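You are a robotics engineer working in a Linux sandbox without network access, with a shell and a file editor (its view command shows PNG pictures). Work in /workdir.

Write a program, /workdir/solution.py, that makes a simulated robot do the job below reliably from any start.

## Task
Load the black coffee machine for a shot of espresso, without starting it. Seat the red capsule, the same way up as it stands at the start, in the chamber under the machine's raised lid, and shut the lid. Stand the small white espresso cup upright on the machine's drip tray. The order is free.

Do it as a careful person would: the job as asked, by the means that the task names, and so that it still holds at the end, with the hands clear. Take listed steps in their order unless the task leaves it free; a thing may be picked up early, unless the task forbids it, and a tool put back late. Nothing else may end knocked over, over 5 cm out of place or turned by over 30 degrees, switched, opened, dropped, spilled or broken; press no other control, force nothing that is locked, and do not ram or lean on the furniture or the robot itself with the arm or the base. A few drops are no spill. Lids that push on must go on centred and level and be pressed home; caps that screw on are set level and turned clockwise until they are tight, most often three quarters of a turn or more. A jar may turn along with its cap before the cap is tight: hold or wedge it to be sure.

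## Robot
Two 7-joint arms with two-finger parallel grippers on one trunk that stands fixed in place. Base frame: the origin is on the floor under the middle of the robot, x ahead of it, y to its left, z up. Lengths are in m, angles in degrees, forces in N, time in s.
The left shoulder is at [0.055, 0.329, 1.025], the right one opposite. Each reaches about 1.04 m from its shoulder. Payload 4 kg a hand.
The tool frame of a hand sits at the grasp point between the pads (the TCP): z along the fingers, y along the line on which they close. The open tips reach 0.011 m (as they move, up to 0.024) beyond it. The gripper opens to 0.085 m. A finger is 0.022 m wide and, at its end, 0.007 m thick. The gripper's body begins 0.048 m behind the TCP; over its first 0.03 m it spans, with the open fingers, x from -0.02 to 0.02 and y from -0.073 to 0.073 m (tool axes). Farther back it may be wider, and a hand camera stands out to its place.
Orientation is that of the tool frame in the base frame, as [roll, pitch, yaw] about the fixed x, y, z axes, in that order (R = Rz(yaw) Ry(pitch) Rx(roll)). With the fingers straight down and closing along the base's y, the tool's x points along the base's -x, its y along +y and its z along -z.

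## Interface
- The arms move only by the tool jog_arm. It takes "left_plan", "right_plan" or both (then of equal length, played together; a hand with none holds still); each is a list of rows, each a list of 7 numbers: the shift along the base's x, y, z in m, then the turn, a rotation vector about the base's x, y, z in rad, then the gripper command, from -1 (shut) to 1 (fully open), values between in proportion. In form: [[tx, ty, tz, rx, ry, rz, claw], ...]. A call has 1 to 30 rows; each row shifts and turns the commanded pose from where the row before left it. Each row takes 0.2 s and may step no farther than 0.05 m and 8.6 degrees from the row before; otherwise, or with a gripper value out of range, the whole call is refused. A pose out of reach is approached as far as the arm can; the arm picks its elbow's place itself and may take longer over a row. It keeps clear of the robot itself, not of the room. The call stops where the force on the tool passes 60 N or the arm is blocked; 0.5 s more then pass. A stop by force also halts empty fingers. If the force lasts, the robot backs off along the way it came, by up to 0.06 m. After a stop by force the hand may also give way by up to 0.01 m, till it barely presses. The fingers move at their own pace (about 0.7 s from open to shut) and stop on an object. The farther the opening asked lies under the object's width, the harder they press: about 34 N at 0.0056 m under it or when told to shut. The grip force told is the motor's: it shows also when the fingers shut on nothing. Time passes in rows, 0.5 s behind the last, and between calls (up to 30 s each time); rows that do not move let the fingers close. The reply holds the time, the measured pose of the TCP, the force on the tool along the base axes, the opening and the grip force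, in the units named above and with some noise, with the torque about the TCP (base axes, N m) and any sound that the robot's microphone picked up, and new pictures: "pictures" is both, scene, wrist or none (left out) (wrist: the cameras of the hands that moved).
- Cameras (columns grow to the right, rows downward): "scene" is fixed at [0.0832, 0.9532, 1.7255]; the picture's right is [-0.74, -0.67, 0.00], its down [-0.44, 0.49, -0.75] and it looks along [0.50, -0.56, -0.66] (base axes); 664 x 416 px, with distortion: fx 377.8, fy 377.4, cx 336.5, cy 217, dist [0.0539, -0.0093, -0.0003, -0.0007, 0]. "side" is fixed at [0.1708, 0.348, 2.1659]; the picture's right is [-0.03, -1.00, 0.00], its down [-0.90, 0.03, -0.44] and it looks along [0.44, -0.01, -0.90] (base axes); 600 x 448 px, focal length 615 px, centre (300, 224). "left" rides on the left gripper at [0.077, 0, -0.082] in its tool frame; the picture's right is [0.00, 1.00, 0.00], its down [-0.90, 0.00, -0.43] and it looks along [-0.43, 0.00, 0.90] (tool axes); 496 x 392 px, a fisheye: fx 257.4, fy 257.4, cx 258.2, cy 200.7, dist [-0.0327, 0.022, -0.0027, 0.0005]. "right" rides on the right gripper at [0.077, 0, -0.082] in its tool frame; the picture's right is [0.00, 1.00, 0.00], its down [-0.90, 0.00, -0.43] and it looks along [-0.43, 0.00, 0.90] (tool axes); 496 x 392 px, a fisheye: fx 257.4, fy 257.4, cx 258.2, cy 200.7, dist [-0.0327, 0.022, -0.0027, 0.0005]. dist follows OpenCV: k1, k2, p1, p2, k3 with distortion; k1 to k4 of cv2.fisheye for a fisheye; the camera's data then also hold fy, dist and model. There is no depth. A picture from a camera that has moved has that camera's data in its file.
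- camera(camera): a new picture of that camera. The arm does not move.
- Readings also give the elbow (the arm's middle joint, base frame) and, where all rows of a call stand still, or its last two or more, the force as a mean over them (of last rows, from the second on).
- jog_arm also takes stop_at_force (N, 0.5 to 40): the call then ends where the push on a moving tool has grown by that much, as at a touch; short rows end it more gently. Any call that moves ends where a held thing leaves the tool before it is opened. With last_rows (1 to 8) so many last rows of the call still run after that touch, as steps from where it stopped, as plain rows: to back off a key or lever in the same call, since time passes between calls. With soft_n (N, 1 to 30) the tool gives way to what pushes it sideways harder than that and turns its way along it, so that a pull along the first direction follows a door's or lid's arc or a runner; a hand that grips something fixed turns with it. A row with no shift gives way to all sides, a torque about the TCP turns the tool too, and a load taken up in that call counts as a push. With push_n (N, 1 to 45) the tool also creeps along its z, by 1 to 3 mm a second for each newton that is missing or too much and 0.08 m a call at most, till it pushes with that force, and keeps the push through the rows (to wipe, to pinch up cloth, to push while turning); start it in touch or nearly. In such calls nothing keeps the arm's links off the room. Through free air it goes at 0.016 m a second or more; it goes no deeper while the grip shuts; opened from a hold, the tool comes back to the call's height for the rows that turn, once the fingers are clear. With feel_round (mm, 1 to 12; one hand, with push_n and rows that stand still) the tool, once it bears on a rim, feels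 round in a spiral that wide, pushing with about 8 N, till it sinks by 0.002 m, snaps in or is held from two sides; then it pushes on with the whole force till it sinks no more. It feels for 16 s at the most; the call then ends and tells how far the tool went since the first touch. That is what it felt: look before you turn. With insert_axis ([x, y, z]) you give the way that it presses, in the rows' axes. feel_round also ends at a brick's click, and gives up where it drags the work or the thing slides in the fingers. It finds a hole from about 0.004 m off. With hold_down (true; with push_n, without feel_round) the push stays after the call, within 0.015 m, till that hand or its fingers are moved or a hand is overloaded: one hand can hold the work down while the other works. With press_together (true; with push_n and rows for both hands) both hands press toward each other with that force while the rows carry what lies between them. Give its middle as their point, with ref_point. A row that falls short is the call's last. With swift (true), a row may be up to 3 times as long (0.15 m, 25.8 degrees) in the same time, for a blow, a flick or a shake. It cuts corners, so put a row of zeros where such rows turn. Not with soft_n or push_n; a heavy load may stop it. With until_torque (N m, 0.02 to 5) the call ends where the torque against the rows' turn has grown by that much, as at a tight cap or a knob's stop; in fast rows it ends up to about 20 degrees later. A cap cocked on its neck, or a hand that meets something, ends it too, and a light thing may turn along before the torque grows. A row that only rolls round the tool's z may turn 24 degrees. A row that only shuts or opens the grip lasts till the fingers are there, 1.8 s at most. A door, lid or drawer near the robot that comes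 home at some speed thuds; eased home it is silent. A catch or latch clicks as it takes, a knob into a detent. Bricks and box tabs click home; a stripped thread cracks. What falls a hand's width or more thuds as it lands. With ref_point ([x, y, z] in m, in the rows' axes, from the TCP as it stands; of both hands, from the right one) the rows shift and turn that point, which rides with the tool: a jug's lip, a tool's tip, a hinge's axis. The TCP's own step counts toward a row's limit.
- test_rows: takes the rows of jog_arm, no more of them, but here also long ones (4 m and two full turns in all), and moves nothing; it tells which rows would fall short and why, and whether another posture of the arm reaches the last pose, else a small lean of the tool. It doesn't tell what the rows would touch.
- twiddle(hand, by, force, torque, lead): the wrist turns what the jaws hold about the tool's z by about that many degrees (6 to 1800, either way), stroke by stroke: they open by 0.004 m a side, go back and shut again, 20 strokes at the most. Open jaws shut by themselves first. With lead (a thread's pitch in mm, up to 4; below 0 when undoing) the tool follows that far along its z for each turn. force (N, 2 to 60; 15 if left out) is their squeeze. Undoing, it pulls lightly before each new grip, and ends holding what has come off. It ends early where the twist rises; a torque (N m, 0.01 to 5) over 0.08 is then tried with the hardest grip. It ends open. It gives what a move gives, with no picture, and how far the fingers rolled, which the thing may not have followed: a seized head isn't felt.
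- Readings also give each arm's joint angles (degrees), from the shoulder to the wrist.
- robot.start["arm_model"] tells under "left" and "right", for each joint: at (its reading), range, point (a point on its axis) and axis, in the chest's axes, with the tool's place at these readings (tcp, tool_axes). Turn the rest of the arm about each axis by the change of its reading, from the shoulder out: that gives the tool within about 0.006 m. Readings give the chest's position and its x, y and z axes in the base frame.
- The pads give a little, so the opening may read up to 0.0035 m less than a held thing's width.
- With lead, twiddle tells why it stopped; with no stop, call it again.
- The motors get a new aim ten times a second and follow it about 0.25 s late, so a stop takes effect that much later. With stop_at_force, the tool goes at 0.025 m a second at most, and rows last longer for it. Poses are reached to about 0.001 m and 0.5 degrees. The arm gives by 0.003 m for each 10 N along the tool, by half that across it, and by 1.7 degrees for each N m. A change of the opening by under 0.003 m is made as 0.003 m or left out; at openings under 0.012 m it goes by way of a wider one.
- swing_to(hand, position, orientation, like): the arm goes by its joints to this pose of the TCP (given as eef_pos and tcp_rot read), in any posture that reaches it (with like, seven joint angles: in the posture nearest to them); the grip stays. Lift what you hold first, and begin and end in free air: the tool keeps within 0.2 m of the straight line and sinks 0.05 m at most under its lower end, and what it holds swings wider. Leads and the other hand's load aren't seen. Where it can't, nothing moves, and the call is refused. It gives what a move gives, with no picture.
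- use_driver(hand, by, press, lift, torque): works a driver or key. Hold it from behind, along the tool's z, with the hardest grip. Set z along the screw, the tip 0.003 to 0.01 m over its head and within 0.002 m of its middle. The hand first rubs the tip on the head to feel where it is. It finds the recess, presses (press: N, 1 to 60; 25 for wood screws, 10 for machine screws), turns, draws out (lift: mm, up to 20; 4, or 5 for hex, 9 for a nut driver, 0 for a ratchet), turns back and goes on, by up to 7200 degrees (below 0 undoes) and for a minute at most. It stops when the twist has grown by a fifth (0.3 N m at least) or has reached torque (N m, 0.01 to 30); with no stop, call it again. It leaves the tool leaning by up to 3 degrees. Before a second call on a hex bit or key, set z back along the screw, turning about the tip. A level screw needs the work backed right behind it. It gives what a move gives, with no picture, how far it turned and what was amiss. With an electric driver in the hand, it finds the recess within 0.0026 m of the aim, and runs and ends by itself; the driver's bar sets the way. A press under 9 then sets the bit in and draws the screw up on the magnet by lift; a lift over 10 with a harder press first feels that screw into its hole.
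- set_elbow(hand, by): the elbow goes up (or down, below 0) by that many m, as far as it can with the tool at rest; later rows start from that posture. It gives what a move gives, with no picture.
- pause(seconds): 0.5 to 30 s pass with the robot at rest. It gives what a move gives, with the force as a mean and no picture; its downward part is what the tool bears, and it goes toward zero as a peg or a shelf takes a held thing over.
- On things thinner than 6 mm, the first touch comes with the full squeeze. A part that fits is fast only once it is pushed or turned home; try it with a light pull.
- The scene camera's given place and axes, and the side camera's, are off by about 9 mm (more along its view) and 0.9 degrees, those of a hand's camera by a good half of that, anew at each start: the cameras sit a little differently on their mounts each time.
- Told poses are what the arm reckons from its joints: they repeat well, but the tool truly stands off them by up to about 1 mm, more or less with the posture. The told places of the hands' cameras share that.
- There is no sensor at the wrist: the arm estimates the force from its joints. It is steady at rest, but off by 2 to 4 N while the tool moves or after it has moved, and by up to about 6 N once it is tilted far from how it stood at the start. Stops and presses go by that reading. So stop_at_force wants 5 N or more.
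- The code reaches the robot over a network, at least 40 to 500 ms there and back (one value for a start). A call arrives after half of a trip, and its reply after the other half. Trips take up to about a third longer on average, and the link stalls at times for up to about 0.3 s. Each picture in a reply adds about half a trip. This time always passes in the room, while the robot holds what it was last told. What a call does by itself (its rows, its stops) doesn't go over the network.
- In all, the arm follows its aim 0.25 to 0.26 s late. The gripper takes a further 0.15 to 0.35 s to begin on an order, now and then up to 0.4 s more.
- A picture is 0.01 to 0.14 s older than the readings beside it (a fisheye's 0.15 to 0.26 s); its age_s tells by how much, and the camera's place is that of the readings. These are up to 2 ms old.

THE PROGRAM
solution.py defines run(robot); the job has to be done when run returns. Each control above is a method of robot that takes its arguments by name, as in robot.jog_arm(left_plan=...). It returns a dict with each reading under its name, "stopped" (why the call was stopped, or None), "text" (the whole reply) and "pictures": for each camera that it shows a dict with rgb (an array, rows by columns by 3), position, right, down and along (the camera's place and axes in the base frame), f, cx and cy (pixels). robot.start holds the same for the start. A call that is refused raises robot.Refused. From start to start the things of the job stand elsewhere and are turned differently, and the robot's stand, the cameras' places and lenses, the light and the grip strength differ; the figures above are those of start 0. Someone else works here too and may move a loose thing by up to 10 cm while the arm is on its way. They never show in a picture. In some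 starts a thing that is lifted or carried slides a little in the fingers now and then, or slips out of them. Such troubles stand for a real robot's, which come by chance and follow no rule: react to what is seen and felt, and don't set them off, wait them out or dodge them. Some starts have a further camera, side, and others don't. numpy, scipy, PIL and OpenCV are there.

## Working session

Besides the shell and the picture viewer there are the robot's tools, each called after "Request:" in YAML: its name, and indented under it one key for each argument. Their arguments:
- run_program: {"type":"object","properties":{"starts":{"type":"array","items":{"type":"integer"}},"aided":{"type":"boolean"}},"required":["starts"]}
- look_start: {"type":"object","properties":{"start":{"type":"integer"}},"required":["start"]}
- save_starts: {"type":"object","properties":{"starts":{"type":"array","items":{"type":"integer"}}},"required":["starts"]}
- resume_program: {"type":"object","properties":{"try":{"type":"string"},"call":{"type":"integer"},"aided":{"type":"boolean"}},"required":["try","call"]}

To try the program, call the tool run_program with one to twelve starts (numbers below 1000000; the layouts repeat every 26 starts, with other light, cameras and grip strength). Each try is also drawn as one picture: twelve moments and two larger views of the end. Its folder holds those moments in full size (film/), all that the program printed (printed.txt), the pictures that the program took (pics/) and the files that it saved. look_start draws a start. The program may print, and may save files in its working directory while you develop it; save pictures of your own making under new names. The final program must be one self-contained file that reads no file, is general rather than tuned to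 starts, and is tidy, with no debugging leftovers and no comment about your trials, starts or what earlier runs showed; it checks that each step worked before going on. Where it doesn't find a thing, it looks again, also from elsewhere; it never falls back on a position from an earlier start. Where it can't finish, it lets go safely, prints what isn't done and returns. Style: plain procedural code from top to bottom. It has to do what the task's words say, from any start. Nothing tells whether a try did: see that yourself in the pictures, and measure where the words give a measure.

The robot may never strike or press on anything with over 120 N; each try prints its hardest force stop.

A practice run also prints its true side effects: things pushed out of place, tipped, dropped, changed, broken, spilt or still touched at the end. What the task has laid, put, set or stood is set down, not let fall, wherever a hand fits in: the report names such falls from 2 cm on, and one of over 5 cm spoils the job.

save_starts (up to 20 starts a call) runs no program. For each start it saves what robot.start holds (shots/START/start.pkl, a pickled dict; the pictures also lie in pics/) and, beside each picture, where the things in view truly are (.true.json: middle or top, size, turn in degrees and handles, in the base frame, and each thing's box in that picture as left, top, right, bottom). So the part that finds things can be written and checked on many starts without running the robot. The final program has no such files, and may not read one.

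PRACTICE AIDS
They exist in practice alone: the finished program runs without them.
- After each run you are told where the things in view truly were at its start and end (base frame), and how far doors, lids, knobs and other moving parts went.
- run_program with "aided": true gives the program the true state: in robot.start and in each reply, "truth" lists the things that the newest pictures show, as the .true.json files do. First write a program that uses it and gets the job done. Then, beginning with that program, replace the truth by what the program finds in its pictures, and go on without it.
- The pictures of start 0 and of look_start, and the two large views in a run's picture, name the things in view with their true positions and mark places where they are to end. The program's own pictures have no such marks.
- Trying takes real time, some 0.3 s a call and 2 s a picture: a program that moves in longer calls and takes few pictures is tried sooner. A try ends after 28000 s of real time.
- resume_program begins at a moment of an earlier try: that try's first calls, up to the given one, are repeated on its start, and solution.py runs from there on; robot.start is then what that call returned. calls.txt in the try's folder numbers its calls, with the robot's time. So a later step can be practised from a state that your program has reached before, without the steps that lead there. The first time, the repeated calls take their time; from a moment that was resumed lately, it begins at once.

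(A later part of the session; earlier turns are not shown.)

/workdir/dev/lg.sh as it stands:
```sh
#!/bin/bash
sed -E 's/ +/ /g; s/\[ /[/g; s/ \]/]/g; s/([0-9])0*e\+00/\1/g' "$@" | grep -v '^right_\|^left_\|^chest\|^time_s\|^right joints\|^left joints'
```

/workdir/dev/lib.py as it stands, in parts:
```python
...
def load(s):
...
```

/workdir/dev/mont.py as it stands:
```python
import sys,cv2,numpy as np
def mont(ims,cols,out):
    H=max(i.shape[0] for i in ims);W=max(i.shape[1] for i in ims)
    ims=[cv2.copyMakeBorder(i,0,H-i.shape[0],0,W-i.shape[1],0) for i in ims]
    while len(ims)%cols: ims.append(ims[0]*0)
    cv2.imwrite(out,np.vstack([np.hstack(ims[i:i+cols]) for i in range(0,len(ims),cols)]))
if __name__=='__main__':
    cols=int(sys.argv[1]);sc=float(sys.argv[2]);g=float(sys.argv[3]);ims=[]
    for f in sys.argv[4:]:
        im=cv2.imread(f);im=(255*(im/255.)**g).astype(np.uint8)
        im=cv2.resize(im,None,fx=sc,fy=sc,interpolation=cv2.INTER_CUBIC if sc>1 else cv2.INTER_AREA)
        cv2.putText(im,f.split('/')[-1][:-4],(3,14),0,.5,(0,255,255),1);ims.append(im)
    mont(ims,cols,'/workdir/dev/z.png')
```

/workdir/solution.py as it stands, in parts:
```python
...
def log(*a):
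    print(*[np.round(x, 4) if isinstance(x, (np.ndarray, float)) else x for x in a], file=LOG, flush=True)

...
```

View /workdir/runs/006_start3/film.png

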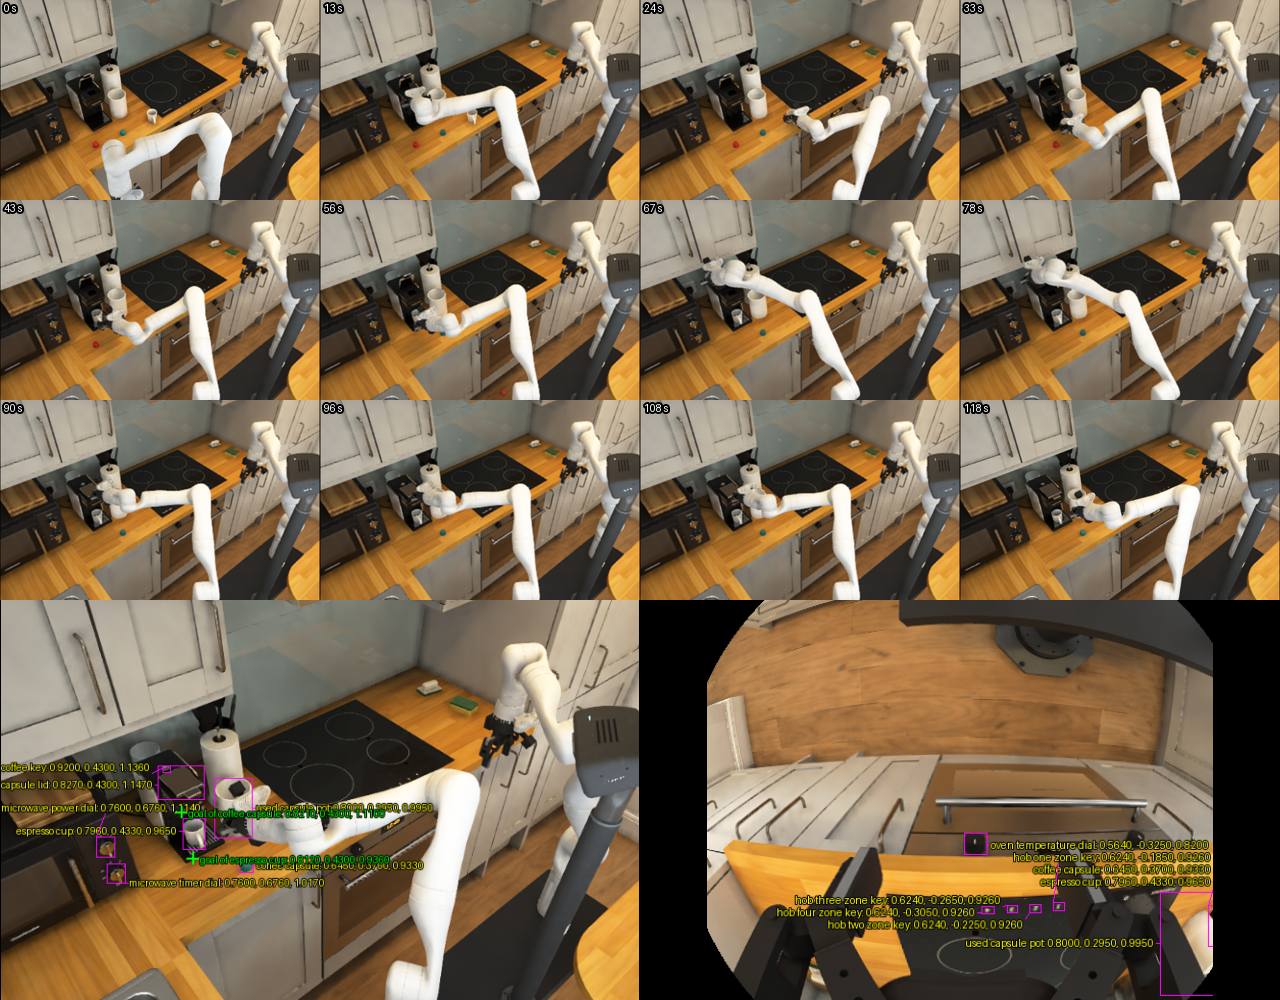

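```bash
cd /workdir; sed -n 44,60p runs/006_start3/calls.txt | cut -c1-400; python3 - <<'E'
import pickle
p,o,M,h=pickle.load(open('runs/006_start3/log.pkl','rb'))
for x in p:
    if x['tag'] in('cap_pre','cap_held'): print(x['tag'],x['reading']['text'][:900]); print(x['T']['red'])
E
for s in 1 7 8 10 12 15 24; do echo == $s; bash dev/lg.sh runs/006_start$s/log.txt | grep -E '^ ?look (cup_hover|cup_grip|cup_held|cup_down|cap_hover|cap_grip|cap_pre|cap_let)|^off|^grip 0 |click|test' | cut -c1-130; done
```

```text
44 65.8 s jog_arm
45 66.9 s jog_arm
46 68.0 s jog_arm
47 69.1 s jog_arm
48 70.2 s jog_arm
49 71.2 s jog_arm
50 72.3 s jog_arm
51 73.4 s jog_arm
52 74.5 s jog_arm
53 74.7 s camera
54 76.7 s jog_arm
55 76.9 s camera
56 77.9 s jog_arm
57 78.1 s camera
58 80.0 s jog_arm
59 83.6 s jog_arm
60 83.7 s camera
cap_held time_s: 53.8
left_eef_pos: [0.6598, 0.5293, 0.9935]
left_tcp_rot: [-179.7, -57.0, 9.7]
left_ft_force: [0.3, -0.6, -1.7]
left_torque: [0.06, -0.15, 0.22]
left_finger_gap: 0.0288
left_finger_force: 40.2
left_joint angles: [-157.5, -57.1, -92.5, 114.2, -119.8, 71.1, 96.0]
left_elbow: [0.385, 0.182, 1.248]
right_eef_pos: [0.3739, -0.3353, 1.1295]
right_tcp_rot: [180.0, 0.1, -179.9]
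right_ft_force: [0.2, -0.8, 0.1]
right_torque: [0.13, 0.18, 0.08]
right_finger_gap: 0.0851
right_finger_force: 0.1
right_joint angles: [-109.7, -22.0, -76.3, 89.8, -21.5, 95.2, -147.5]
right_elbow: [0.106, -0.172, 1.412]
left joints allow a turn about the tool's z of: [120.0, -290.0]
chest position: [-0.0, 0.0, 1.0249]
chest axes: [[1.0, 0.0, 0.0], [0.0, 1.0, 0.0], [0.0, 0.0, 1.0]]
{'name': 'coffee capsule', 'centre': [0.665, 0.531, 0.973], 'size': [0.036, 0.036, 0.026], 'yaw': 61.0, 'tilt': 0, 'foot_top_z': [0.96, 0.986]}
cap_pre time_s: 56.2
left_eef_pos: [0.6726, 0.4793, 1.0607]
left_tcp_rot: [179.9, -56.8, 7.2]
left_ft_force: [0.0, -0.2, -0.2]
left_torque: [-0.04, 0.03, 0.0]
left_finger_gap: 0.0
left_finger_force: 30.0
left_joint angles: [-148.6, -51.4, -85.8, 109.3, -109.7, 67.9, 86.0]
left_elbow: [0.3381, 0.1469, 1.2821]
right_eef_pos: [0.3738, -0.3354, 1.1295]
right_tcp_rot: [180.0, 0.1, -179.9]
right_ft_force: [-0.5, -0.5, -0.5]
right_torque: [0.09, 0.01, 0.05]
right_finger_gap: 0.0851
right_finger_force: 0.1
right_joint angles: [-109.7, -22.1, -76.3, 89.8, -21.5, 95.2, -147.5]
right_elbow: [0.106, -0.172, 1.412]
left joints allow a turn about the tool's z of: [120.0, -280.0]
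chest position: [-0.0, -0.0001, 1.0249]
chest axes: [[1.0, 0.0, 0.0], [0.0, 1.0, 0.0], [0.0, 0.0, 1.0]]
heard: thud
stopped in row 7 (left hand): the held thing left the tool; the commanded pose is now the measured one
{'name': 'coffee capsule', 'centre': [0.219, 0.15, 0.081], 'size': [0.036, 0.036, 0.026], 'yaw': 32.0, 'tilt': 70, 'foot_top_z': [0.054, 0.107]}
== 1
 look cup_hover red [-0.1598 0.0905 0.92] 0 cup [-0.1381 -0.2676 0.92 -7.] 0 lid 62.0
grip 0 0.0597 41.6 []
 look cup_grip red [-0.1598 0.0905 0.92] 0 cup [-0.1367 -0.2691 0.92 -7.] 1 lid 62.0
 look cup_held red [-0.1598 0.0905 0.92] 0 cup [-0.136 -0.2681 0.959 -8.] 0 lid 62.0
 look cup_held red [-0.1598 0.0905 0.92] 0 cup [-0.1195 -0.0028 0.951 -47.] 1 lid 62.0
 look cup_held red [-0.1598 0.0905 0.92] 0 cup [-0.0097 -0.0034 0.947 -48.] 1 lid 62.0
 look cup_down red [-0.1598 0.0905 0.92] 0 cup [-0.0097 -0.002 0.936 -48.] 0 lid 62.0
 look cap_hover red [-0.1598 0.0905 0.92] 0 cup [-0.0097 -0.002 0.936 -48.] 0 lid 62.0
grip 0 0.0293 42.2 []
 look cap_grip red [-0.1591 0.0912 0.92] 0 cup [-0.0097 -0.002 0.936 -48.] 0 lid 62.0
 look cap_pre red [-0.0573 -0.0163 1.152] 0 cup [-0.0097 -0.002 0.936 -48.] 0 lid 62.0
off [0.0054 0.002 -0.0342]
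 look cap_let red [0. -0.0028 1.11] 0 cup [-0.0097 -0.002 0.936 -48.] 0 lid 61.9
grip 0 0.0 32.5 []
press [-0.0004 -0.0001 -0.0042 -0.0255 0.8994] [-2.9, -1.3, 15.0] click None
== 7
 look cup_hover red [-0.234 0.125 0.92] 0 cup [-0.1895 -0.1433 0.92 1.] 0 lid 62.0
grip 0 0.058 41.9 []
 look cup_grip red [-0.234 0.125 0.92] 0 cup [-0.1895 -0.1433 0.92 1.] 0 lid 62.0
 look cup_held red [-0.234 0.125 0.92] 0 cup [-0.1895 -0.1423 0.959 1.] 0 lid 62.0
 look cup_held red [-0.234 0.125 0.92] 0 cup [-0.1405 0.001 0.951 0.] 0 lid 62.0
 look cup_held red [-0.234 0.125 0.92] 0 cup [-0.0305 -0.001 0.948 0.] 0 lid 62.0
 look cup_down red [-0.234 0.125 0.92] 0 cup [-0.0305 0.001 0.936 0.] 0 lid 62.0
 look cap_hover red [-0.234 0.125 0.92] 0 cup [-0.0305 0.001 0.936 0.] 0 lid 62.0
grip 0 0.0289 41.9 []
 look cap_grip red [-0.234 0.125 0.92] 0 cup [-0.0305 0.001 0.936 0.] 0 lid 62.0
 look cap_pre red [-0.06 -0.004 1.153] 0 cup [-0.0305 0.001 0.936 0.] 0 lid 62.0
off [0.0047 0.0008 -0.0335]
 look cap_let red [-0.003 0.002 1.11] 0 cup [-0.0305 0.001 0.936 0.] 0 lid 62.0
grip 0 0.0 33.9 []
press [-0.0013 0. -0.0057 0.0385 2.6016] [2.2, -4.6, 36.1] click None
== 8
 look cup_hover red [-0.1549 0.0431 0.92] 0 cup [-0.1684 -0.2553 0.92 157.] 0 lid 62.0
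grip 0 0.0583 39.7 []
 look cup_grip red [-0.1549 0.0431 0.92] 0 cup [-0.1682 -0.2534 0.92 159.] 1 lid 62.0
 look cup_held red [-0.1549 0.0431 0.92] 0 cup [-0.1688 -0.2539 0.96 160.] 1 lid 62.0
 look cup_held red [-0.1549 0.0431 0.92] 0 cup [-0.1207 0.0012 0.951 153.] 1 lid 62.0
 look cup_held red [-0.1549 0.0431 0.92] 0 cup [-0.0118 0.0012 0.947 153.] 1 lid 62.0
 look cup_down red [-0.1549 0.0431 0.92] 0 cup [-0.0111 0.0005 0.936 153.] 1 lid 62.0
 look cap_hover red [-0.1549 0.0431 0.92] 0 cup [-0.0111 0.0005 0.936 153.] 0 lid 62.0
grip 0 0.0289 41.0 []
 look cap_grip red [-0.1549 0.0431 0.92] 0 cup [-0.0111 0.0005 0.936 153.] 0 lid 62.0
 look cap_pre red [-0.0559 -0.0219 1.152] 0 cup [-0.0111 0.0005 0.936 153.] 0 lid 62.0
off [0.0048 0.0014 -0.0347]
 look cap_let red [-0.0007 -0.0021 1.11] 0 cup [-0.0111 0.0005 0.936 153.] 0 lid 61.9
grip 0 0.0 32.6 []
press [-0.0006 -0.0006 -0.0052 0.3911 1.6153] [-7.0, 1.1, 28.2] click None
== 10
 look cup_hover red [-0.226 0.149 0.92] 0 cup [-0.1268 0.042 0.92 168.] 0 lid 62.0
grip 0 0.0598 41.1 []
 look cup_grip red [-0.226 0.149 0.92] 0 cup [-0.1268 0.0422 0.92 169.] 0 lid 62.0
 look cup_held red [-0.226 0.149 0.92] 0 cup [-0.1268 0.0432 0.959 169.] 0 lid 62.0
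 look cup_held red [-0.226 0.149 0.92] 0 cup [-0.1217 0.0005 0.95 170.] 1 lid 62.0
 look cup_held red [-0.226 0.149 0.92] 0 cup [-0.0117 0.0007 0.947 171.] 0 lid 62.0
 look cup_down red [-0.226 0.149 0.92] 0 cup [-0.0107 0.0017 0.936 171.] 0 lid 62.0
 look cap_hover red [-0.226 0.149 0.92] 0 cup [-0.0107 0.0017 0.936 171.] 0 lid 62.0
grip 0 0.0292 41.0 []
 look cap_grip red [-0.226 0.15 0.92] 0 cup [-0.0107 0.0017 0.936 171.] 0 lid 62.0
 look cap_pre red [-0.059 0.002 1.153] 0 cup [-0.0107 0.0017 0.936 171.] 0 lid 62.0
off [0.0055 0.0002 -0.0333]
 look cap_let red [0. -0.001 1.11] 0 cup [-0.0107 0.0017 0.936 171.] 0 lid 62.0
grip 0 0.0 27.5 []
press [-0.0006 0. -0.0044 -0.0676 1.3029] [0.8, -3.3, 21.6] click None
== 12
 look cup_hover red [-0.167 0.166 0.92] 0 cup [-0.1312 -0.1698 0.92 118.] 0 lid 62.0
grip 0 0.0589 40.6 []
 look cup_grip red [-0.167 0.166 0.92] 0 cup [-0.13 -0.1687 0.92 119.] 1 lid 62.0
 look cup_held red [-0.167 0.166 0.92] 0 cup [-0.131 -0.1677 0.961 119.] 1 lid 62.0
 look cup_held red [-0.167 0.166 0.92] 0 cup [-0.1213 0.002 0.951 151.] 1 lid 62.0
 look cup_held red [-0.167 0.166 0.92] 0 cup [-0.0113 0.002 0.948 151.] 1 lid 62.0
 look cup_down red [-0.167 0.166 0.92] 0 cup [-0.0103 0.002 0.936 151.] 1 lid 62.0
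 look cap_hover red [-0.167 0.166 0.92] 0 cup [-0.0103 0.002 0.936 151.] 0 lid 62.0
grip 0 0.0288 40.9 []
 look cap_grip red [-0.167 0.167 0.92] 0 cup [-0.0103 0.002 0.936 151.] 0 lid 62.0
 look cap_pre red [-0.059 0.002 1.152] 0 cup [-0.0103 0.002 0.936 151.] 0 lid 62.0
off [0.0058 0.0005 -0.0345]
 look cap_let red [-0.002 0.001 1.11] 0 cup [-0.0103 0.002 0.936 151.] 0 lid 62.0
grip 0 0.0 23.5 []
press [-0.0015 0.0003 -0.0058 -0.2144 3.2109] [-6.8, 2.3, 30.6] click None
== 15
 test: right hand would fall short: row 3, 5 (row 3: joint 4 at its end (1 is at the shoulder); short by 0.008 m and 0.0 degrees; 
 look cup_hover red [-0.2001 0.053 0.92] 0 cup [-0.0968 -0.2638 0.92 -29.] 0 lid 62.0
grip 0 0.0596 35.8 []
 look cup_grip red [-0.2001 0.053 0.92] 0 cup [-0.096 -0.2657 0.92 -30.] 0 lid 62.0
 look cup_held red [-0.2001 0.053 0.92] 0 cup [-0.096 -0.2657 0.958 -30.] 0 lid 62.0
 look cup_held red [-0.2001 0.053 0.92] 0 cup [-0.1218 -0.0009 0.95 -46.] 0 lid 62.0
 look cup_held red [-0.2001 0.053 0.92] 0 cup [-0.0127 -0.0007 0.948 -43.] 0 lid 62.0
 look cup_down red [-0.2001 0.053 0.92] 0 cup [-0.0127 -0.0007 0.936 -43.] 0 lid 62.0
 look cap_hover red [-0.2001 0.053 0.92] 0 cup [-0.0127 -0.0007 0.936 -43.] 0 lid 62.0
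grip 0 0.0288 35.6 []
 look cap_grip red [-0.2008 0.0537 0.92] 0 cup [-0.0127 -0.0007 0.936 -43.] 0 lid 62.0
 look cap_pre red [-0.0573 -0.0191 1.152] 0 cup [-0.0127 -0.0007 0.936 -43.] 0 lid 62.0
off [0.0048 0.0017 -0.0332]
 look cap_let red [-0.0028 0.0028 1.11] 0 cup [-0.0127 -0.0007 0.936 -43.] 0 lid 62.0
grip 0 0.0 26.1 []
move [-0.17 0. 1.08 18.2609 75.] err [-0.0015 -0.0013 -0.0101 -0.5068 -1.5956] None [-1, 35, -46, 112, 111, 81, -131] elb 1.37 [0.
== 24
 look cup_hover red [-0.094 0.141 0.92] 0 cup [-0.0943 -0.2817 0.92 -9.] 0 lid 62.0
grip 0 0.0581 39.1 []
 look cup_grip red [-0.094 0.141 0.92] 0 cup [-0.0933 -0.2817 0.92 -9.] 0 lid 62.0
 look cup_held red [-0.094 0.141 0.92] 0 cup [-0.0924 -0.282 0.959 -8.] 0 lid 62.0
 look cup_held red [-0.094 0.141 0.92] 0 cup [-0.1395 0.002 0.951 0.] 0 lid 62.0
 look cup_held red [-0.094 0.141 0.92] 0 cup [-0.0295 -0.001 0.947 0.] 0 lid 62.0
 look cup_down red [-0.094 0.141 0.92] 0 cup [-0.0295 -0.001 0.936 0.] 0 lid 62.0
 look cap_hover red [-0.094 0.141 0.92] 0 cup [-0.0285 -0.0013 0.936 1.] 0 lid 62.0
grip 0 0.0289 39.9 []
 look cap_grip red [-0.094 0.141 0.92] 0 cup [-0.0285 -0.0013 0.936 1.] 0 lid 62.0
 look cap_pre red [-0.06 -0.002 1.152] 0 cup [-0.0285 -0.0013 0.936 1.] 0 lid 62.0
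off [0.0051 0.0001 -0.0339]
 look cap_let red [-0.003 -0.001 1.11] 0 cup [-0.0285 -0.0013 0.936 1.] 0 lid 61.9
grip 0 0.0 23.6 []
press [-0.0008 -0.0001 -0.0052 0.4263 1.3014] [-6.3, -2.5, 24.9] click None
```

```bash
cd /workdir; python3 dev/mont.py 2 1.4 0.7 runs/006_start3/pics/0{40,42,44,47}_left.png
```

```text
(no output)
```

View /workdir/dev/z.png

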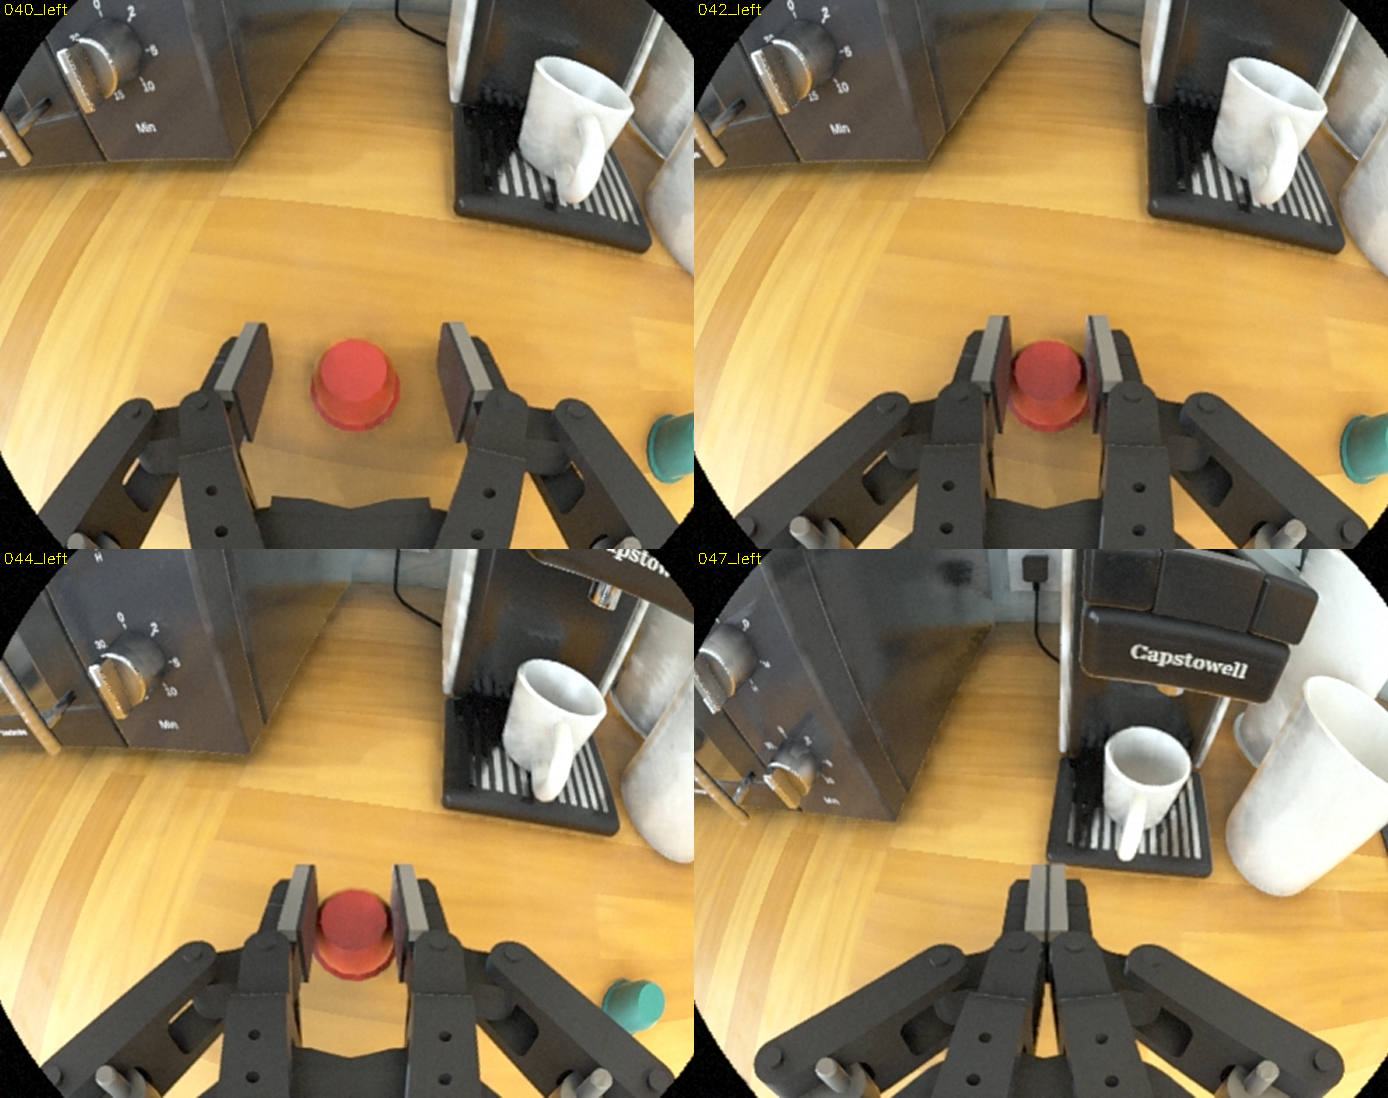

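```bash
cd /workdir; cp solution.py dev/aided.py; sed -n 36,43p runs/006_start3/calls.txt; ls runs/006_start3/pics | tr '\n' ' ' | head -c 300; python3 - <<'E'
import pickle
p,o,M,h=pickle.load(open('runs/006_start3/log.pkl','rb'))
print(o,[ (x['tag'],x['reading']['time_s']) for x in p])
E
head -40 runs/006_start3/calls.txt | tr '\n' ';'
```

```text
36 54.0 s camera
37 56.2 s jog_arm
38 56.4 s camera
39 61.8 s jog_arm
40 62.6 s jog_arm
41 63.5 s jog_arm
42 64.4 s jog_arm
43 64.6 s camera
000_left.json 000_left.png 000_right.json 000_right.png 000_scene.json 000_scene.png 000_side.json 000_side.png 004_left.json 004_left.png 007_left.json 007_left.png 009_left.json 009_left.png 014_left.json 014_left.png 017_left.json 017_left.png 019_left.json 019_left.png 021_left.json 021_left.png[0.821 0.43  0.   ] [('survey', 10.7), ('machine', 13.5), ('machine', 16.2), ('cup_hover', 21.9), ('cup_at', 24.1), ('cup_grip', 26.4), ('cup_held', 28.5), ('cup_held', 32.7), ('cup_held', 35.4), ('cup_down', 38.3), ('cup_done', 43.2), ('cap_hover', 47.5), ('cap_at', 49.5), ('cap_grip', 51.8), ('cap_held', 53.8), ('cap_pre', 56.2), ('cap_over', 64.4), ('cap_in', 74.5), ('cap_let', 76.7), ('cap_done', 77.9), ('lid_over', 83.6), ('lid', 112.0), ('lid_done', 114.0), ('end', 116.2)]
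1 6.7 s jog_arm;2 10.7 s jog_arm;3 10.9 s camera;4 13.5 s jog_arm;5 13.6 s camera;6 16.2 s jog_arm;7 16.4 s camera;8 18.5 s jog_arm;9 18.7 s test_rows;10 21.9 s jog_arm;11 22.1 s camera;12 24.1 s jog_arm;13 24.2 s camera;14 26.4 s jog_arm;15 26.6 s camera;16 28.5 s jog_arm;17 28.7 s camera;18 32.7 s jog_arm;19 32.8 s camera;20 35.4 s jog_arm;21 35.6 s camera;22 38.3 s jog_arm;23 38.5 s camera;24 40.6 s jog_arm;25 43.2 s jog_arm;26 43.4 s camera;27 45.2 s jog_arm;28 45.4 s test_rows;29 47.5 s jog_arm;30 47.7 s camera;31 49.5 s jog_arm;32 49.6 s camera;33 51.8 s jog_arm;34 52.0 s camera;35 53.8 s jog_arm;36 54.0 s camera;37 56.2 s jog_arm;38 56.4 s camera;39 61.8 s jog_arm;40 62.6 s jog_arm;
```

```bash
cd /workdir; cat > solution.py <<'E'
import numpy as np
def run(robot):
    def jog(rows):
        r=robot.jog_arm(left_plan=rows)
        print(r['time_s'],r['left_eef_pos'],r['left_finger_gap'],r['left_finger_force'],r['stopped'],r.get('heard'))
        return r
    def see():
        r=robot.camera(camera='left')
        print('   ',[(t['centre'],t['tilt']) for t in r['truth'] if t['name']=='coffee capsule' and abs(t['centre'][1]-.37)>.002])
    for g in (.036,.033,.030):
        c=g/.0425-1
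        jog([[0]*6+[c]]*3)
    see()
    jog([[0,0,.01,0,0,0,c]]*4+[[0]*6+[c]]);see()
    for i in range(3):
        r=jog([[.002,-.009,.012,0,0,0,c]]*4+[[0]*6+[c]]);see()
        if r['stopped']:break
    robot.pause(seconds=2);see()
    r=robot.camera(camera='scene')
    print('   ',[(t['centre'],t['tilt']) for t in r['truth'] if t['name']=='coffee capsule'])
E
```

```text
(no output)
```

Request:
resume_program:
  try: "006_start3"
  call: 31
  aided: true

```text
start 3: the program ran to its end; ended at 65 s after 15 calls; force stops 0; side effects: none; picture: runs/007_start3/film.png
truly, at the start (base frame, m): coffee capsule middle [0.665, 0.53, 0.933], turned 61.0 degrees; capsule chamber top [0.821, 0.43, 1.11], turned 0.0 degrees; capsule lid middle [0.857, 0.43, 1.195], turned to 62.0 degrees (shut 0.0, open 80.0); espresso cup middle [0.614, 0.179, 0.949], turned 158.0 degrees; coffee machine drip tray top [0.812, 0.43, 0.936], turned 0.0 degrees; hob four zone key middle [0.624, -0.305, 0.926], slid to -0.0 (shut 0.0, open 0.002); hob three zone key middle [0.624, -0.265, 0.926], slid to -0.0 (shut 0.0, open 0.002); hob two zone key middle [0.624, -0.225, 0.926], slid to -0.0 (shut 0.0, open 0.002); hob one zone key middle [0.624, -0.185, 0.926], slid to -0.0 (shut 0.0, open 0.002); oven temperature dial middle [0.564, -0.325, 0.82], turned to 0.0 degrees (shut 0.0, open 260.0); hob plus key middle [0.624, -0.125, 0.926], slid to -0.0 (shut 0.0, open 0.002); hob minus key middle [0.624, -0.085, 0.926], slid to -0.0 (shut 0.0, open 0.002); tap spout middle [0.279, 1.067, 1.192], turned to 0.0 degrees (shut 0.0, open 60.0); hob power key middle [0.624, -0.045, 0.926], slid to -0.0 (shut 0.0, open 0.002)
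truly, at the end (base frame, m): coffee capsule middle [0.665, 0.53, 0.933], turned 61.0 degrees; capsule chamber top [0.821, 0.43, 1.11], turned 0.0 degrees; capsule lid middle [0.857, 0.43, 1.195], turned to 62.0 degrees (shut 0.0, open 80.0); espresso cup middle [0.796, 0.433, 0.965], turned 170.0 degrees; coffee machine drip tray top [0.812, 0.43, 0.936], turned 0.0 degrees; coffee capsule middle [0.645, 0.37, 0.933], turned 0.0 degrees; used capsule pot middle [0.8, 0.295, 0.995], turned 0.0 degrees; coffee key middle [0.92, 0.43, 1.136], slid to -0.0 (shut 0.0, open 0.002); capsule coffee machine middle [0.933, 0.43, 1.03], turned -90.0 degrees; microwave power dial middle [0.76, 0.676, 1.114], turned to 180.0 degrees (shut 0.0, open 180.0); microwave timer dial middle [0.76, 0.676, 1.017], turned to -0.0 degrees (shut 0.0, open 300.0); kitchen roll middle [0.93, 0.25, 1.04], turned 0.0 degrees; hob four zone key middle [0.624, -0.305, 0.926], slid to -0.0 (shut 0.0, open 0.002); hob three zone key middle [0.624, -0.265, 0.926], slid to -0.0 (shut 0.0, open 0.002); hob two zone key middle [0.624, -0.225, 0.926], slid to -0.0 (shut 0.0, open 0.002); kitchen roll holder middle [0.93, 0.25, 1.057], turned 0.0 degrees
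truly, parts that move: capsule lid turns from 0 (shut) to 80 (open) degrees: 62 at the start, 62 to 62 on the way, 62 at the end; hob four zone key slides from 0 (shut) to 2 (open) mm: -0 at the start, -0 to -0 on the way, -0 at the end; hob three zone key slides from 0 (shut) to 2 (open) mm: -0 at the start, -0 to -0 on the way, -0 at the end; hob two zone key slides from 0 (shut) to 2 (open) mm: -0 at the start, -0 to -0 on the way, -0 at the end; hob one zone key slides from 0 (shut) to 2 (open) mm: -0 at the start, -0 to -0 on the way, -0 at the end; oven temperature dial turns from 0 (shut) to 260 (open) degrees: 0 at the start, 0 to 0 on the way, 0 at the end; hob plus key slides from 0 (shut) to 2 (open) mm: -0 at the start, -0 to -0 on the way, -0 at the end; hob minus key slides from 0 (shut) to 2 (open) mm: -0 at the start, -0 to -0 on the way, -0 at the end
51.3 [0.6595, 0.5287, 0.9534] 0.0365 0.1 None None
52.6 [0.6595, 0.5287, 0.9534] 0.0333 0.1 None None
53.9 [0.6595, 0.5287, 0.9534] 0.0304 0.0 None None
    [([0.665, 0.53, 0.933], 0)]
55.9 [0.6603, 0.5291, 0.9942] 0.0304 0.1 None None
    [([0.665, 0.53, 0.933], 0)]
57.8 [0.6681, 0.4926, 1.0421] 0.0304 0.2 None None
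    [([0.665, 0.53, 0.933], 0)]
59.8 [0.6761, 0.4571, 1.0899] 0.0304 0.1 None None
    [([0.665, 0.53, 0.933], 0)]
61.7 [0.6838, 0.4202, 1.1382] 0.0304 0.1 None None
    [([0.665, 0.53, 0.933], 0)]
    [([0.665, 0.53, 0.933], 0)]
    [([0.665, 0.53, 0.933], 0), ([0.645, 0.37, 0.933], 0)]
```

```bash
cd /workdir; sed -i 's/for g in (.036,.033,.030):/for g in (.035,.0315,.028):/' solution.py; cat solution.py
```

```text
import numpy as np
def run(robot):
    def jog(rows):
        r=robot.jog_arm(left_plan=rows)
        print(r['time_s'],r['left_eef_pos'],r['left_finger_gap'],r['left_finger_force'],r['stopped'],r.get('heard'))
        return r
    def see():
        r=robot.camera(camera='left')
        print('   ',[(t['centre'],t['tilt']) for t in r['truth'] if t['name']=='coffee capsule' and abs(t['centre'][1]-.37)>.002])
    for g in (.035,.0315,.028):
        c=g/.0425-1
        jog([[0]*6+[c]]*3)
    see()
    jog([[0,0,.01,0,0,0,c]]*4+[[0]*6+[c]]);see()
    for i in range(3):
        r=jog([[.002,-.009,.012,0,0,0,c]]*4+[[0]*6+[c]]);see()
        if r['stopped']:break
    robot.pause(seconds=2);see()
    r=robot.camera(camera='scene')
    print('   ',[(t['centre'],t['tilt']) for t in r['truth'] if t['name']=='coffee capsule'])
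```

Request:
resume_program:
  try: "006_start3"
  call: 31
  aided: true

```text
start 3: the program ran to its end; ended at 65 s after 15 calls; force stops 0; side effects: coffee capsule is still touched; picture: runs/008_start3/film.png
truly, at the start (base frame, m): coffee capsule middle [0.665, 0.53, 0.933], turned 61.0 degrees; capsule chamber top [0.821, 0.43, 1.11], turned 0.0 degrees; capsule lid middle [0.857, 0.43, 1.195], turned to 62.0 degrees (shut 0.0, open 80.0); espresso cup middle [0.614, 0.179, 0.949], turned 158.0 degrees; coffee machine drip tray top [0.812, 0.43, 0.936], turned 0.0 degrees; hob four zone key middle [0.624, -0.305, 0.926], slid to -0.0 (shut 0.0, open 0.002); hob three zone key middle [0.624, -0.265, 0.926], slid to -0.0 (shut 0.0, open 0.002); hob two zone key middle [0.624, -0.225, 0.926], slid to -0.0 (shut 0.0, open 0.002); hob one zone key middle [0.624, -0.185, 0.926], slid to -0.0 (shut 0.0, open 0.002); oven temperature dial middle [0.564, -0.325, 0.82], turned to 0.0 degrees (shut 0.0, open 260.0); hob plus key middle [0.624, -0.125, 0.926], slid to -0.0 (shut 0.0, open 0.002); hob minus key middle [0.624, -0.085, 0.926], slid to -0.0 (shut 0.0, open 0.002); tap spout middle [0.279, 1.067, 1.192], turned to 0.0 degrees (shut 0.0, open 60.0); hob power key middle [0.624, -0.045, 0.926], slid to -0.0 (shut 0.0, open 0.002)
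truly, at the end (base frame, m): coffee capsule middle [0.689, 0.422, 1.117], turned 61.0 degrees; capsule chamber top [0.821, 0.43, 1.11], turned 0.0 degrees; capsule lid middle [0.857, 0.43, 1.195], turned to 62.0 degrees (shut 0.0, open 80.0); espresso cup middle [0.796, 0.433, 0.965], turned 170.0 degrees; coffee machine drip tray top [0.812, 0.43, 0.936], turned 0.0 degrees; coffee capsule middle [0.645, 0.37, 0.933], turned 0.0 degrees; used capsule pot middle [0.8, 0.295, 0.995], turned 0.0 degrees; coffee key middle [0.92, 0.43, 1.136], slid to -0.0 (shut 0.0, open 0.002); capsule coffee machine middle [0.933, 0.43, 1.03], turned -90.0 degrees; microwave power dial middle [0.76, 0.676, 1.114], turned to 180.0 degrees (shut 0.0, open 180.0); microwave timer dial middle [0.76, 0.676, 1.017], turned to -0.0 degrees (shut 0.0, open 300.0); kitchen roll middle [0.93, 0.25, 1.04], turned 0.0 degrees; hob four zone key middle [0.624, -0.305, 0.926], slid to -0.0 (shut 0.0, open 0.002); hob three zone key middle [0.624, -0.265, 0.926], slid to -0.0 (shut 0.0, open 0.002); hob two zone key middle [0.624, -0.225, 0.926], slid to -0.0 (shut 0.0, open 0.002); kitchen roll holder middle [0.93, 0.25, 1.057], turned 0.0 degrees
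truly, parts that move: capsule lid turns from 0 (shut) to 80 (open) degrees: 62 at the start, 62 to 62 on the way, 62 at the end; hob four zone key slides from 0 (shut) to 2 (open) mm: -0 at the start, -0 to -0 on the way, -0 at the end; hob three zone key slides from 0 (shut) to 2 (open) mm: -0 at the start, -0 to -0 on the way, -0 at the end; hob two zone key slides from 0 (shut) to 2 (open) mm: -0 at the start, -0 to -0 on the way, -0 at the end; hob one zone key slides from 0 (shut) to 2 (open) mm: -0 at the start, -0 to -0 on the way, -0 at the end; oven temperature dial turns from 0 (shut) to 260 (open) degrees: 0 at the start, 0 to 0 on the way, 0 at the end; hob plus key slides from 0 (shut) to 2 (open) mm: -0 at the start, -0 to -0 on the way, -0 at the end; hob minus key slides from 0 (shut) to 2 (open) mm: -0 at the start, -0 to -0 on the way, -0 at the end
51.3 [0.6595, 0.5287, 0.9534] 0.0352 0.1 None None
52.6 [0.6595, 0.5287, 0.9534] 0.0314 0.1 None None
53.9 [0.6595, 0.5287, 0.9534] 0.0291 1.3 None None
    [([0.665, 0.53, 0.933], 0)]
55.9 [0.6598, 0.5289, 0.9939] 0.0291 1.0 None None
    [([0.665, 0.53, 0.973], 0)]
57.8 [0.6676, 0.4932, 1.0416] 0.0291 1.8 None None
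    [([0.673, 0.494, 1.021], 0)]
59.7 [0.676, 0.4566, 1.0901] 0.0291 1.6 None None
    [([0.681, 0.458, 1.07], 0)]
61.6 [0.6839, 0.421, 1.1382] 0.0291 1.3 None None
    [([0.689, 0.422, 1.118], 0)]
    [([0.689, 0.422, 1.117], 0)]
    [([0.689, 0.422, 1.117], 0), ([0.645, 0.37, 0.933], 0)]
```

```bash
cd /workdir; sed -i 's/for g in (.035,.0315,.028):/for g in (.035,0):/' solution.py
```

```text
(no output)
```

Request:
resume_program:
  try: "006_start3"
  call: 31
  aided: true

```text
start 3: the program ran to its end; ended at 64 s after 14 calls; force stops 0; side effects: coffee capsule is still touched; picture: runs/009_start3/film.png
truly, at the start (base frame, m): coffee capsule middle [0.665, 0.53, 0.933], turned 61.0 degrees; capsule chamber top [0.821, 0.43, 1.11], turned 0.0 degrees; capsule lid middle [0.857, 0.43, 1.195], turned to 62.0 degrees (shut 0.0, open 80.0); espresso cup middle [0.614, 0.179, 0.949], turned 158.0 degrees; coffee machine drip tray top [0.812, 0.43, 0.936], turned 0.0 degrees; hob four zone key middle [0.624, -0.305, 0.926], slid to -0.0 (shut 0.0, open 0.002); hob three zone key middle [0.624, -0.265, 0.926], slid to -0.0 (shut 0.0, open 0.002); hob two zone key middle [0.624, -0.225, 0.926], slid to -0.0 (shut 0.0, open 0.002); hob one zone key middle [0.624, -0.185, 0.926], slid to -0.0 (shut 0.0, open 0.002); oven temperature dial middle [0.564, -0.325, 0.82], turned to 0.0 degrees (shut 0.0, open 260.0); hob plus key middle [0.624, -0.125, 0.926], slid to -0.0 (shut 0.0, open 0.002); hob minus key middle [0.624, -0.085, 0.926], slid to -0.0 (shut 0.0, open 0.002); tap spout middle [0.279, 1.067, 1.192], turned to 0.0 degrees (shut 0.0, open 60.0); hob power key middle [0.624, -0.045, 0.926], slid to -0.0 (shut 0.0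, open 0.002)
truly, at the end (base frame, m): coffee capsule middle [0.69, 0.422, 1.117], turned 61.0 degrees; capsule chamber top [0.821, 0.43, 1.11], turned 0.0 degrees; capsule lid middle [0.857, 0.43, 1.195], turned to 62.0 degrees (shut 0.0, open 80.0); espresso cup middle [0.796, 0.433, 0.965], turned 170.0 degrees; coffee machine drip tray top [0.812, 0.43, 0.936], turned 0.0 degrees; coffee capsule middle [0.645, 0.37, 0.933], turned 0.0 degrees; used capsule pot middle [0.8, 0.295, 0.995], turned 0.0 degrees; coffee key middle [0.92, 0.43, 1.136], slid to -0.0 (shut 0.0, open 0.002); capsule coffee machine middle [0.933, 0.43, 1.03], turned -90.0 degrees; microwave power dial middle [0.76, 0.676, 1.114], turned to 180.0 degrees (shut 0.0, open 180.0); microwave timer dial middle [0.76, 0.676, 1.017], turned to -0.0 degrees (shut 0.0, open 300.0); kitchen roll middle [0.93, 0.25, 1.04], turned 0.0 degrees; hob four zone key middle [0.624, -0.305, 0.926], slid to -0.0 (shut 0.0, open 0.002); hob three zone key middle [0.624, -0.265, 0.926], slid to -0.0 (shut 0.0, open 0.002); hob two zone key middle [0.624, -0.225, 0.926], slid to -0.0 (shut 0.0, open 0.002); kitchen roll holder middle [0.93, 0.25, 1.057], turned 0.0 degrees
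truly, parts that move: capsule lid turns from 0 (shut) to 80 (open) degrees: 62 at the start, 62 to 62 on the way, 62 at the end; hob four zone key slides from 0 (shut) to 2 (open) mm: -0 at the start, -0 to -0 on the way, -0 at the end; hob three zone key slides from 0 (shut) to 2 (open) mm: -0 at the start, -0 to -0 on the way, -0 at the end; hob two zone key slides from 0 (shut) to 2 (open) mm: -0 at the start, -0 to -0 on the way, -0 at the end; hob one zone key slides from 0 (shut) to 2 (open) mm: -0 at the start, -0 to -0 on the way, -0 at the end; oven temperature dial turns from 0 (shut) to 260 (open) degrees: 0 at the start, 0 to 0 on the way, 0 at the end; hob plus key slides from 0 (shut) to 2 (open) mm: -0 at the start, -0 to -0 on the way, -0 at the end; hob minus key slides from 0 (shut) to 2 (open) mm: -0 at the start, -0 to -0 on the way, -0 at the end
51.3 [0.6595, 0.5287, 0.9534] 0.0352 0.1 None None
53.0 [0.6595, 0.5287, 0.9535] 0.0291 40.2 None None
    [([0.665, 0.53, 0.933], 0)]
54.9 [0.6595, 0.5288, 0.9939] 0.0291 39.5 None None
    [([0.665, 0.53, 0.973], 0)]
56.9 [0.6673, 0.4928, 1.0415] 0.0291 40.2 None None
    [([0.673, 0.494, 1.021], 0)]
58.8 [0.6759, 0.4562, 1.0903] 0.0291 40.2 None None
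    [([0.681, 0.458, 1.07], 0)]
60.8 [0.6844, 0.4202, 1.1378] 0.0288 39.8 None None
    [([0.69, 0.422, 1.117], 0)]
    [([0.69, 0.422, 1.117], 0)]
    [([0.69, 0.422, 1.117], 0), ([0.645, 0.37, 0.933], 0)]
```

```bash
cd /workdir; cp dev/aided.py solution.py; cat > dev/data.py <<'E'
import pickle,glob,numpy as np,cv2,sys
sys.path.insert(0,'/workdir/dev')
from mont import mont
def runs(pat='00[56]_start*'):
    for f in sorted(glob.glob(f'/workdir/runs/{pat}/log.pkl')):
        p,o,M,h=pickle.load(open(f,'rb'))
        yield f.split('/')[-2],p,o,M,h
def show(ims,cols,sc=1,g=1,out='/workdir/dev/z.png'):
    o=[]
    for name,im in ims:
        im=(255*(np.asarray(im)/255.)**g).astype(np.uint8)
        if im.ndim==2: im=np.dstack([im]*3)
        im=cv2.resize(im[:,:,::-1],None,fx=sc,fy=sc,interpolation=cv2.INTER_CUBIC if sc>1 else cv2.INTER_AREA)
        cv2.putText(im,str(name),(3,14),0,.5,(0,255,255),1);o.append(im)
    mont(o,cols,out)
E
cd dev; python3 - <<'E'
from data import *
show([(n,p[0]['pic']['rgb'][:300]) for n,p,o,M,h in runs()][:9],3,1,.9)
E
```

```text
(no output)
```

View /workdir/dev/z.png

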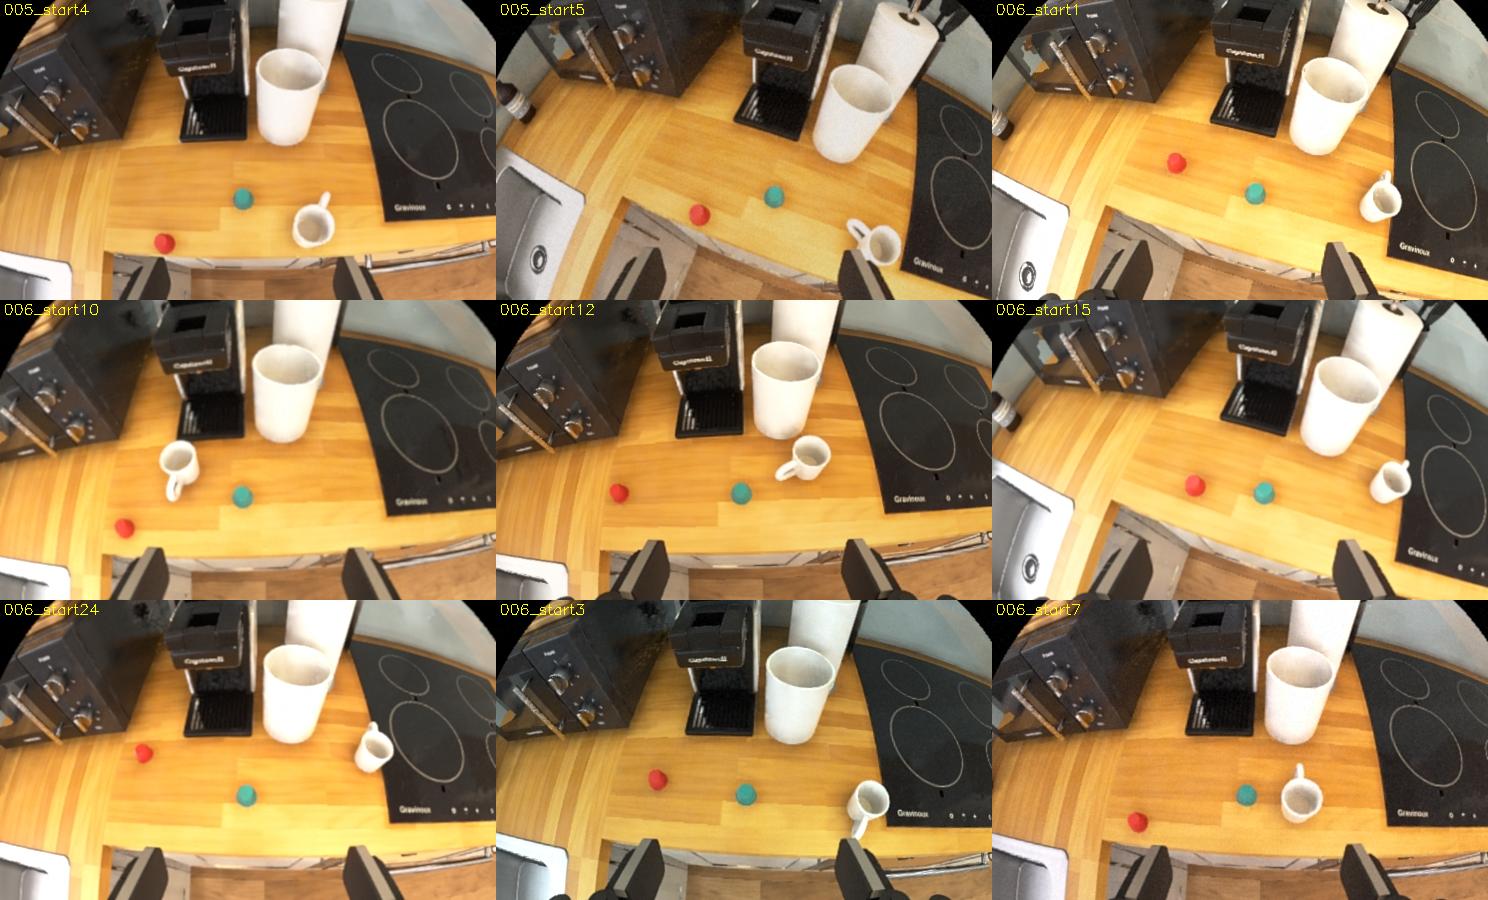

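```bash
cd /workdir/dev; python3 - <<'E'
from data import *
L=[]
for n,p,o,M,h in runs():
    if n in('005_start5','006_start10','006_start7'):
        d={}
        for x in p: d.setdefault(x['tag'],[]).append(x['pic']['rgb'])
        L+=[(n,d['machine'][0][:330]),(n,d['machine'][1][:330]),(n,d['cap_pre'][0][:330])]
show(L,3,1,.7)
E
python3 mont.py 4 0.58 0.9 $(for s in 0 1 2 5 6 9 11 13 14 16 17 18 19 20 21 22; do ls ../shots/$s/pics/*scene.png; done); cp z.png s0.png
python3 - <<'E'
from data import *
L=[]
for n,p,o,M,h in runs():
    if n in('005_start5','006_start10','006_start7'):
        d={}
        for x in p: d.setdefault(x['tag'],[]).append(x['pic']['rgb'])
        L+=[(n,d['machine'][0][:330]),(n,d['machine'][1][:330]),(n,d['cap_pre'][0][:330])]
show(L,3,1,.7)
E
```

```text
(no output)
```

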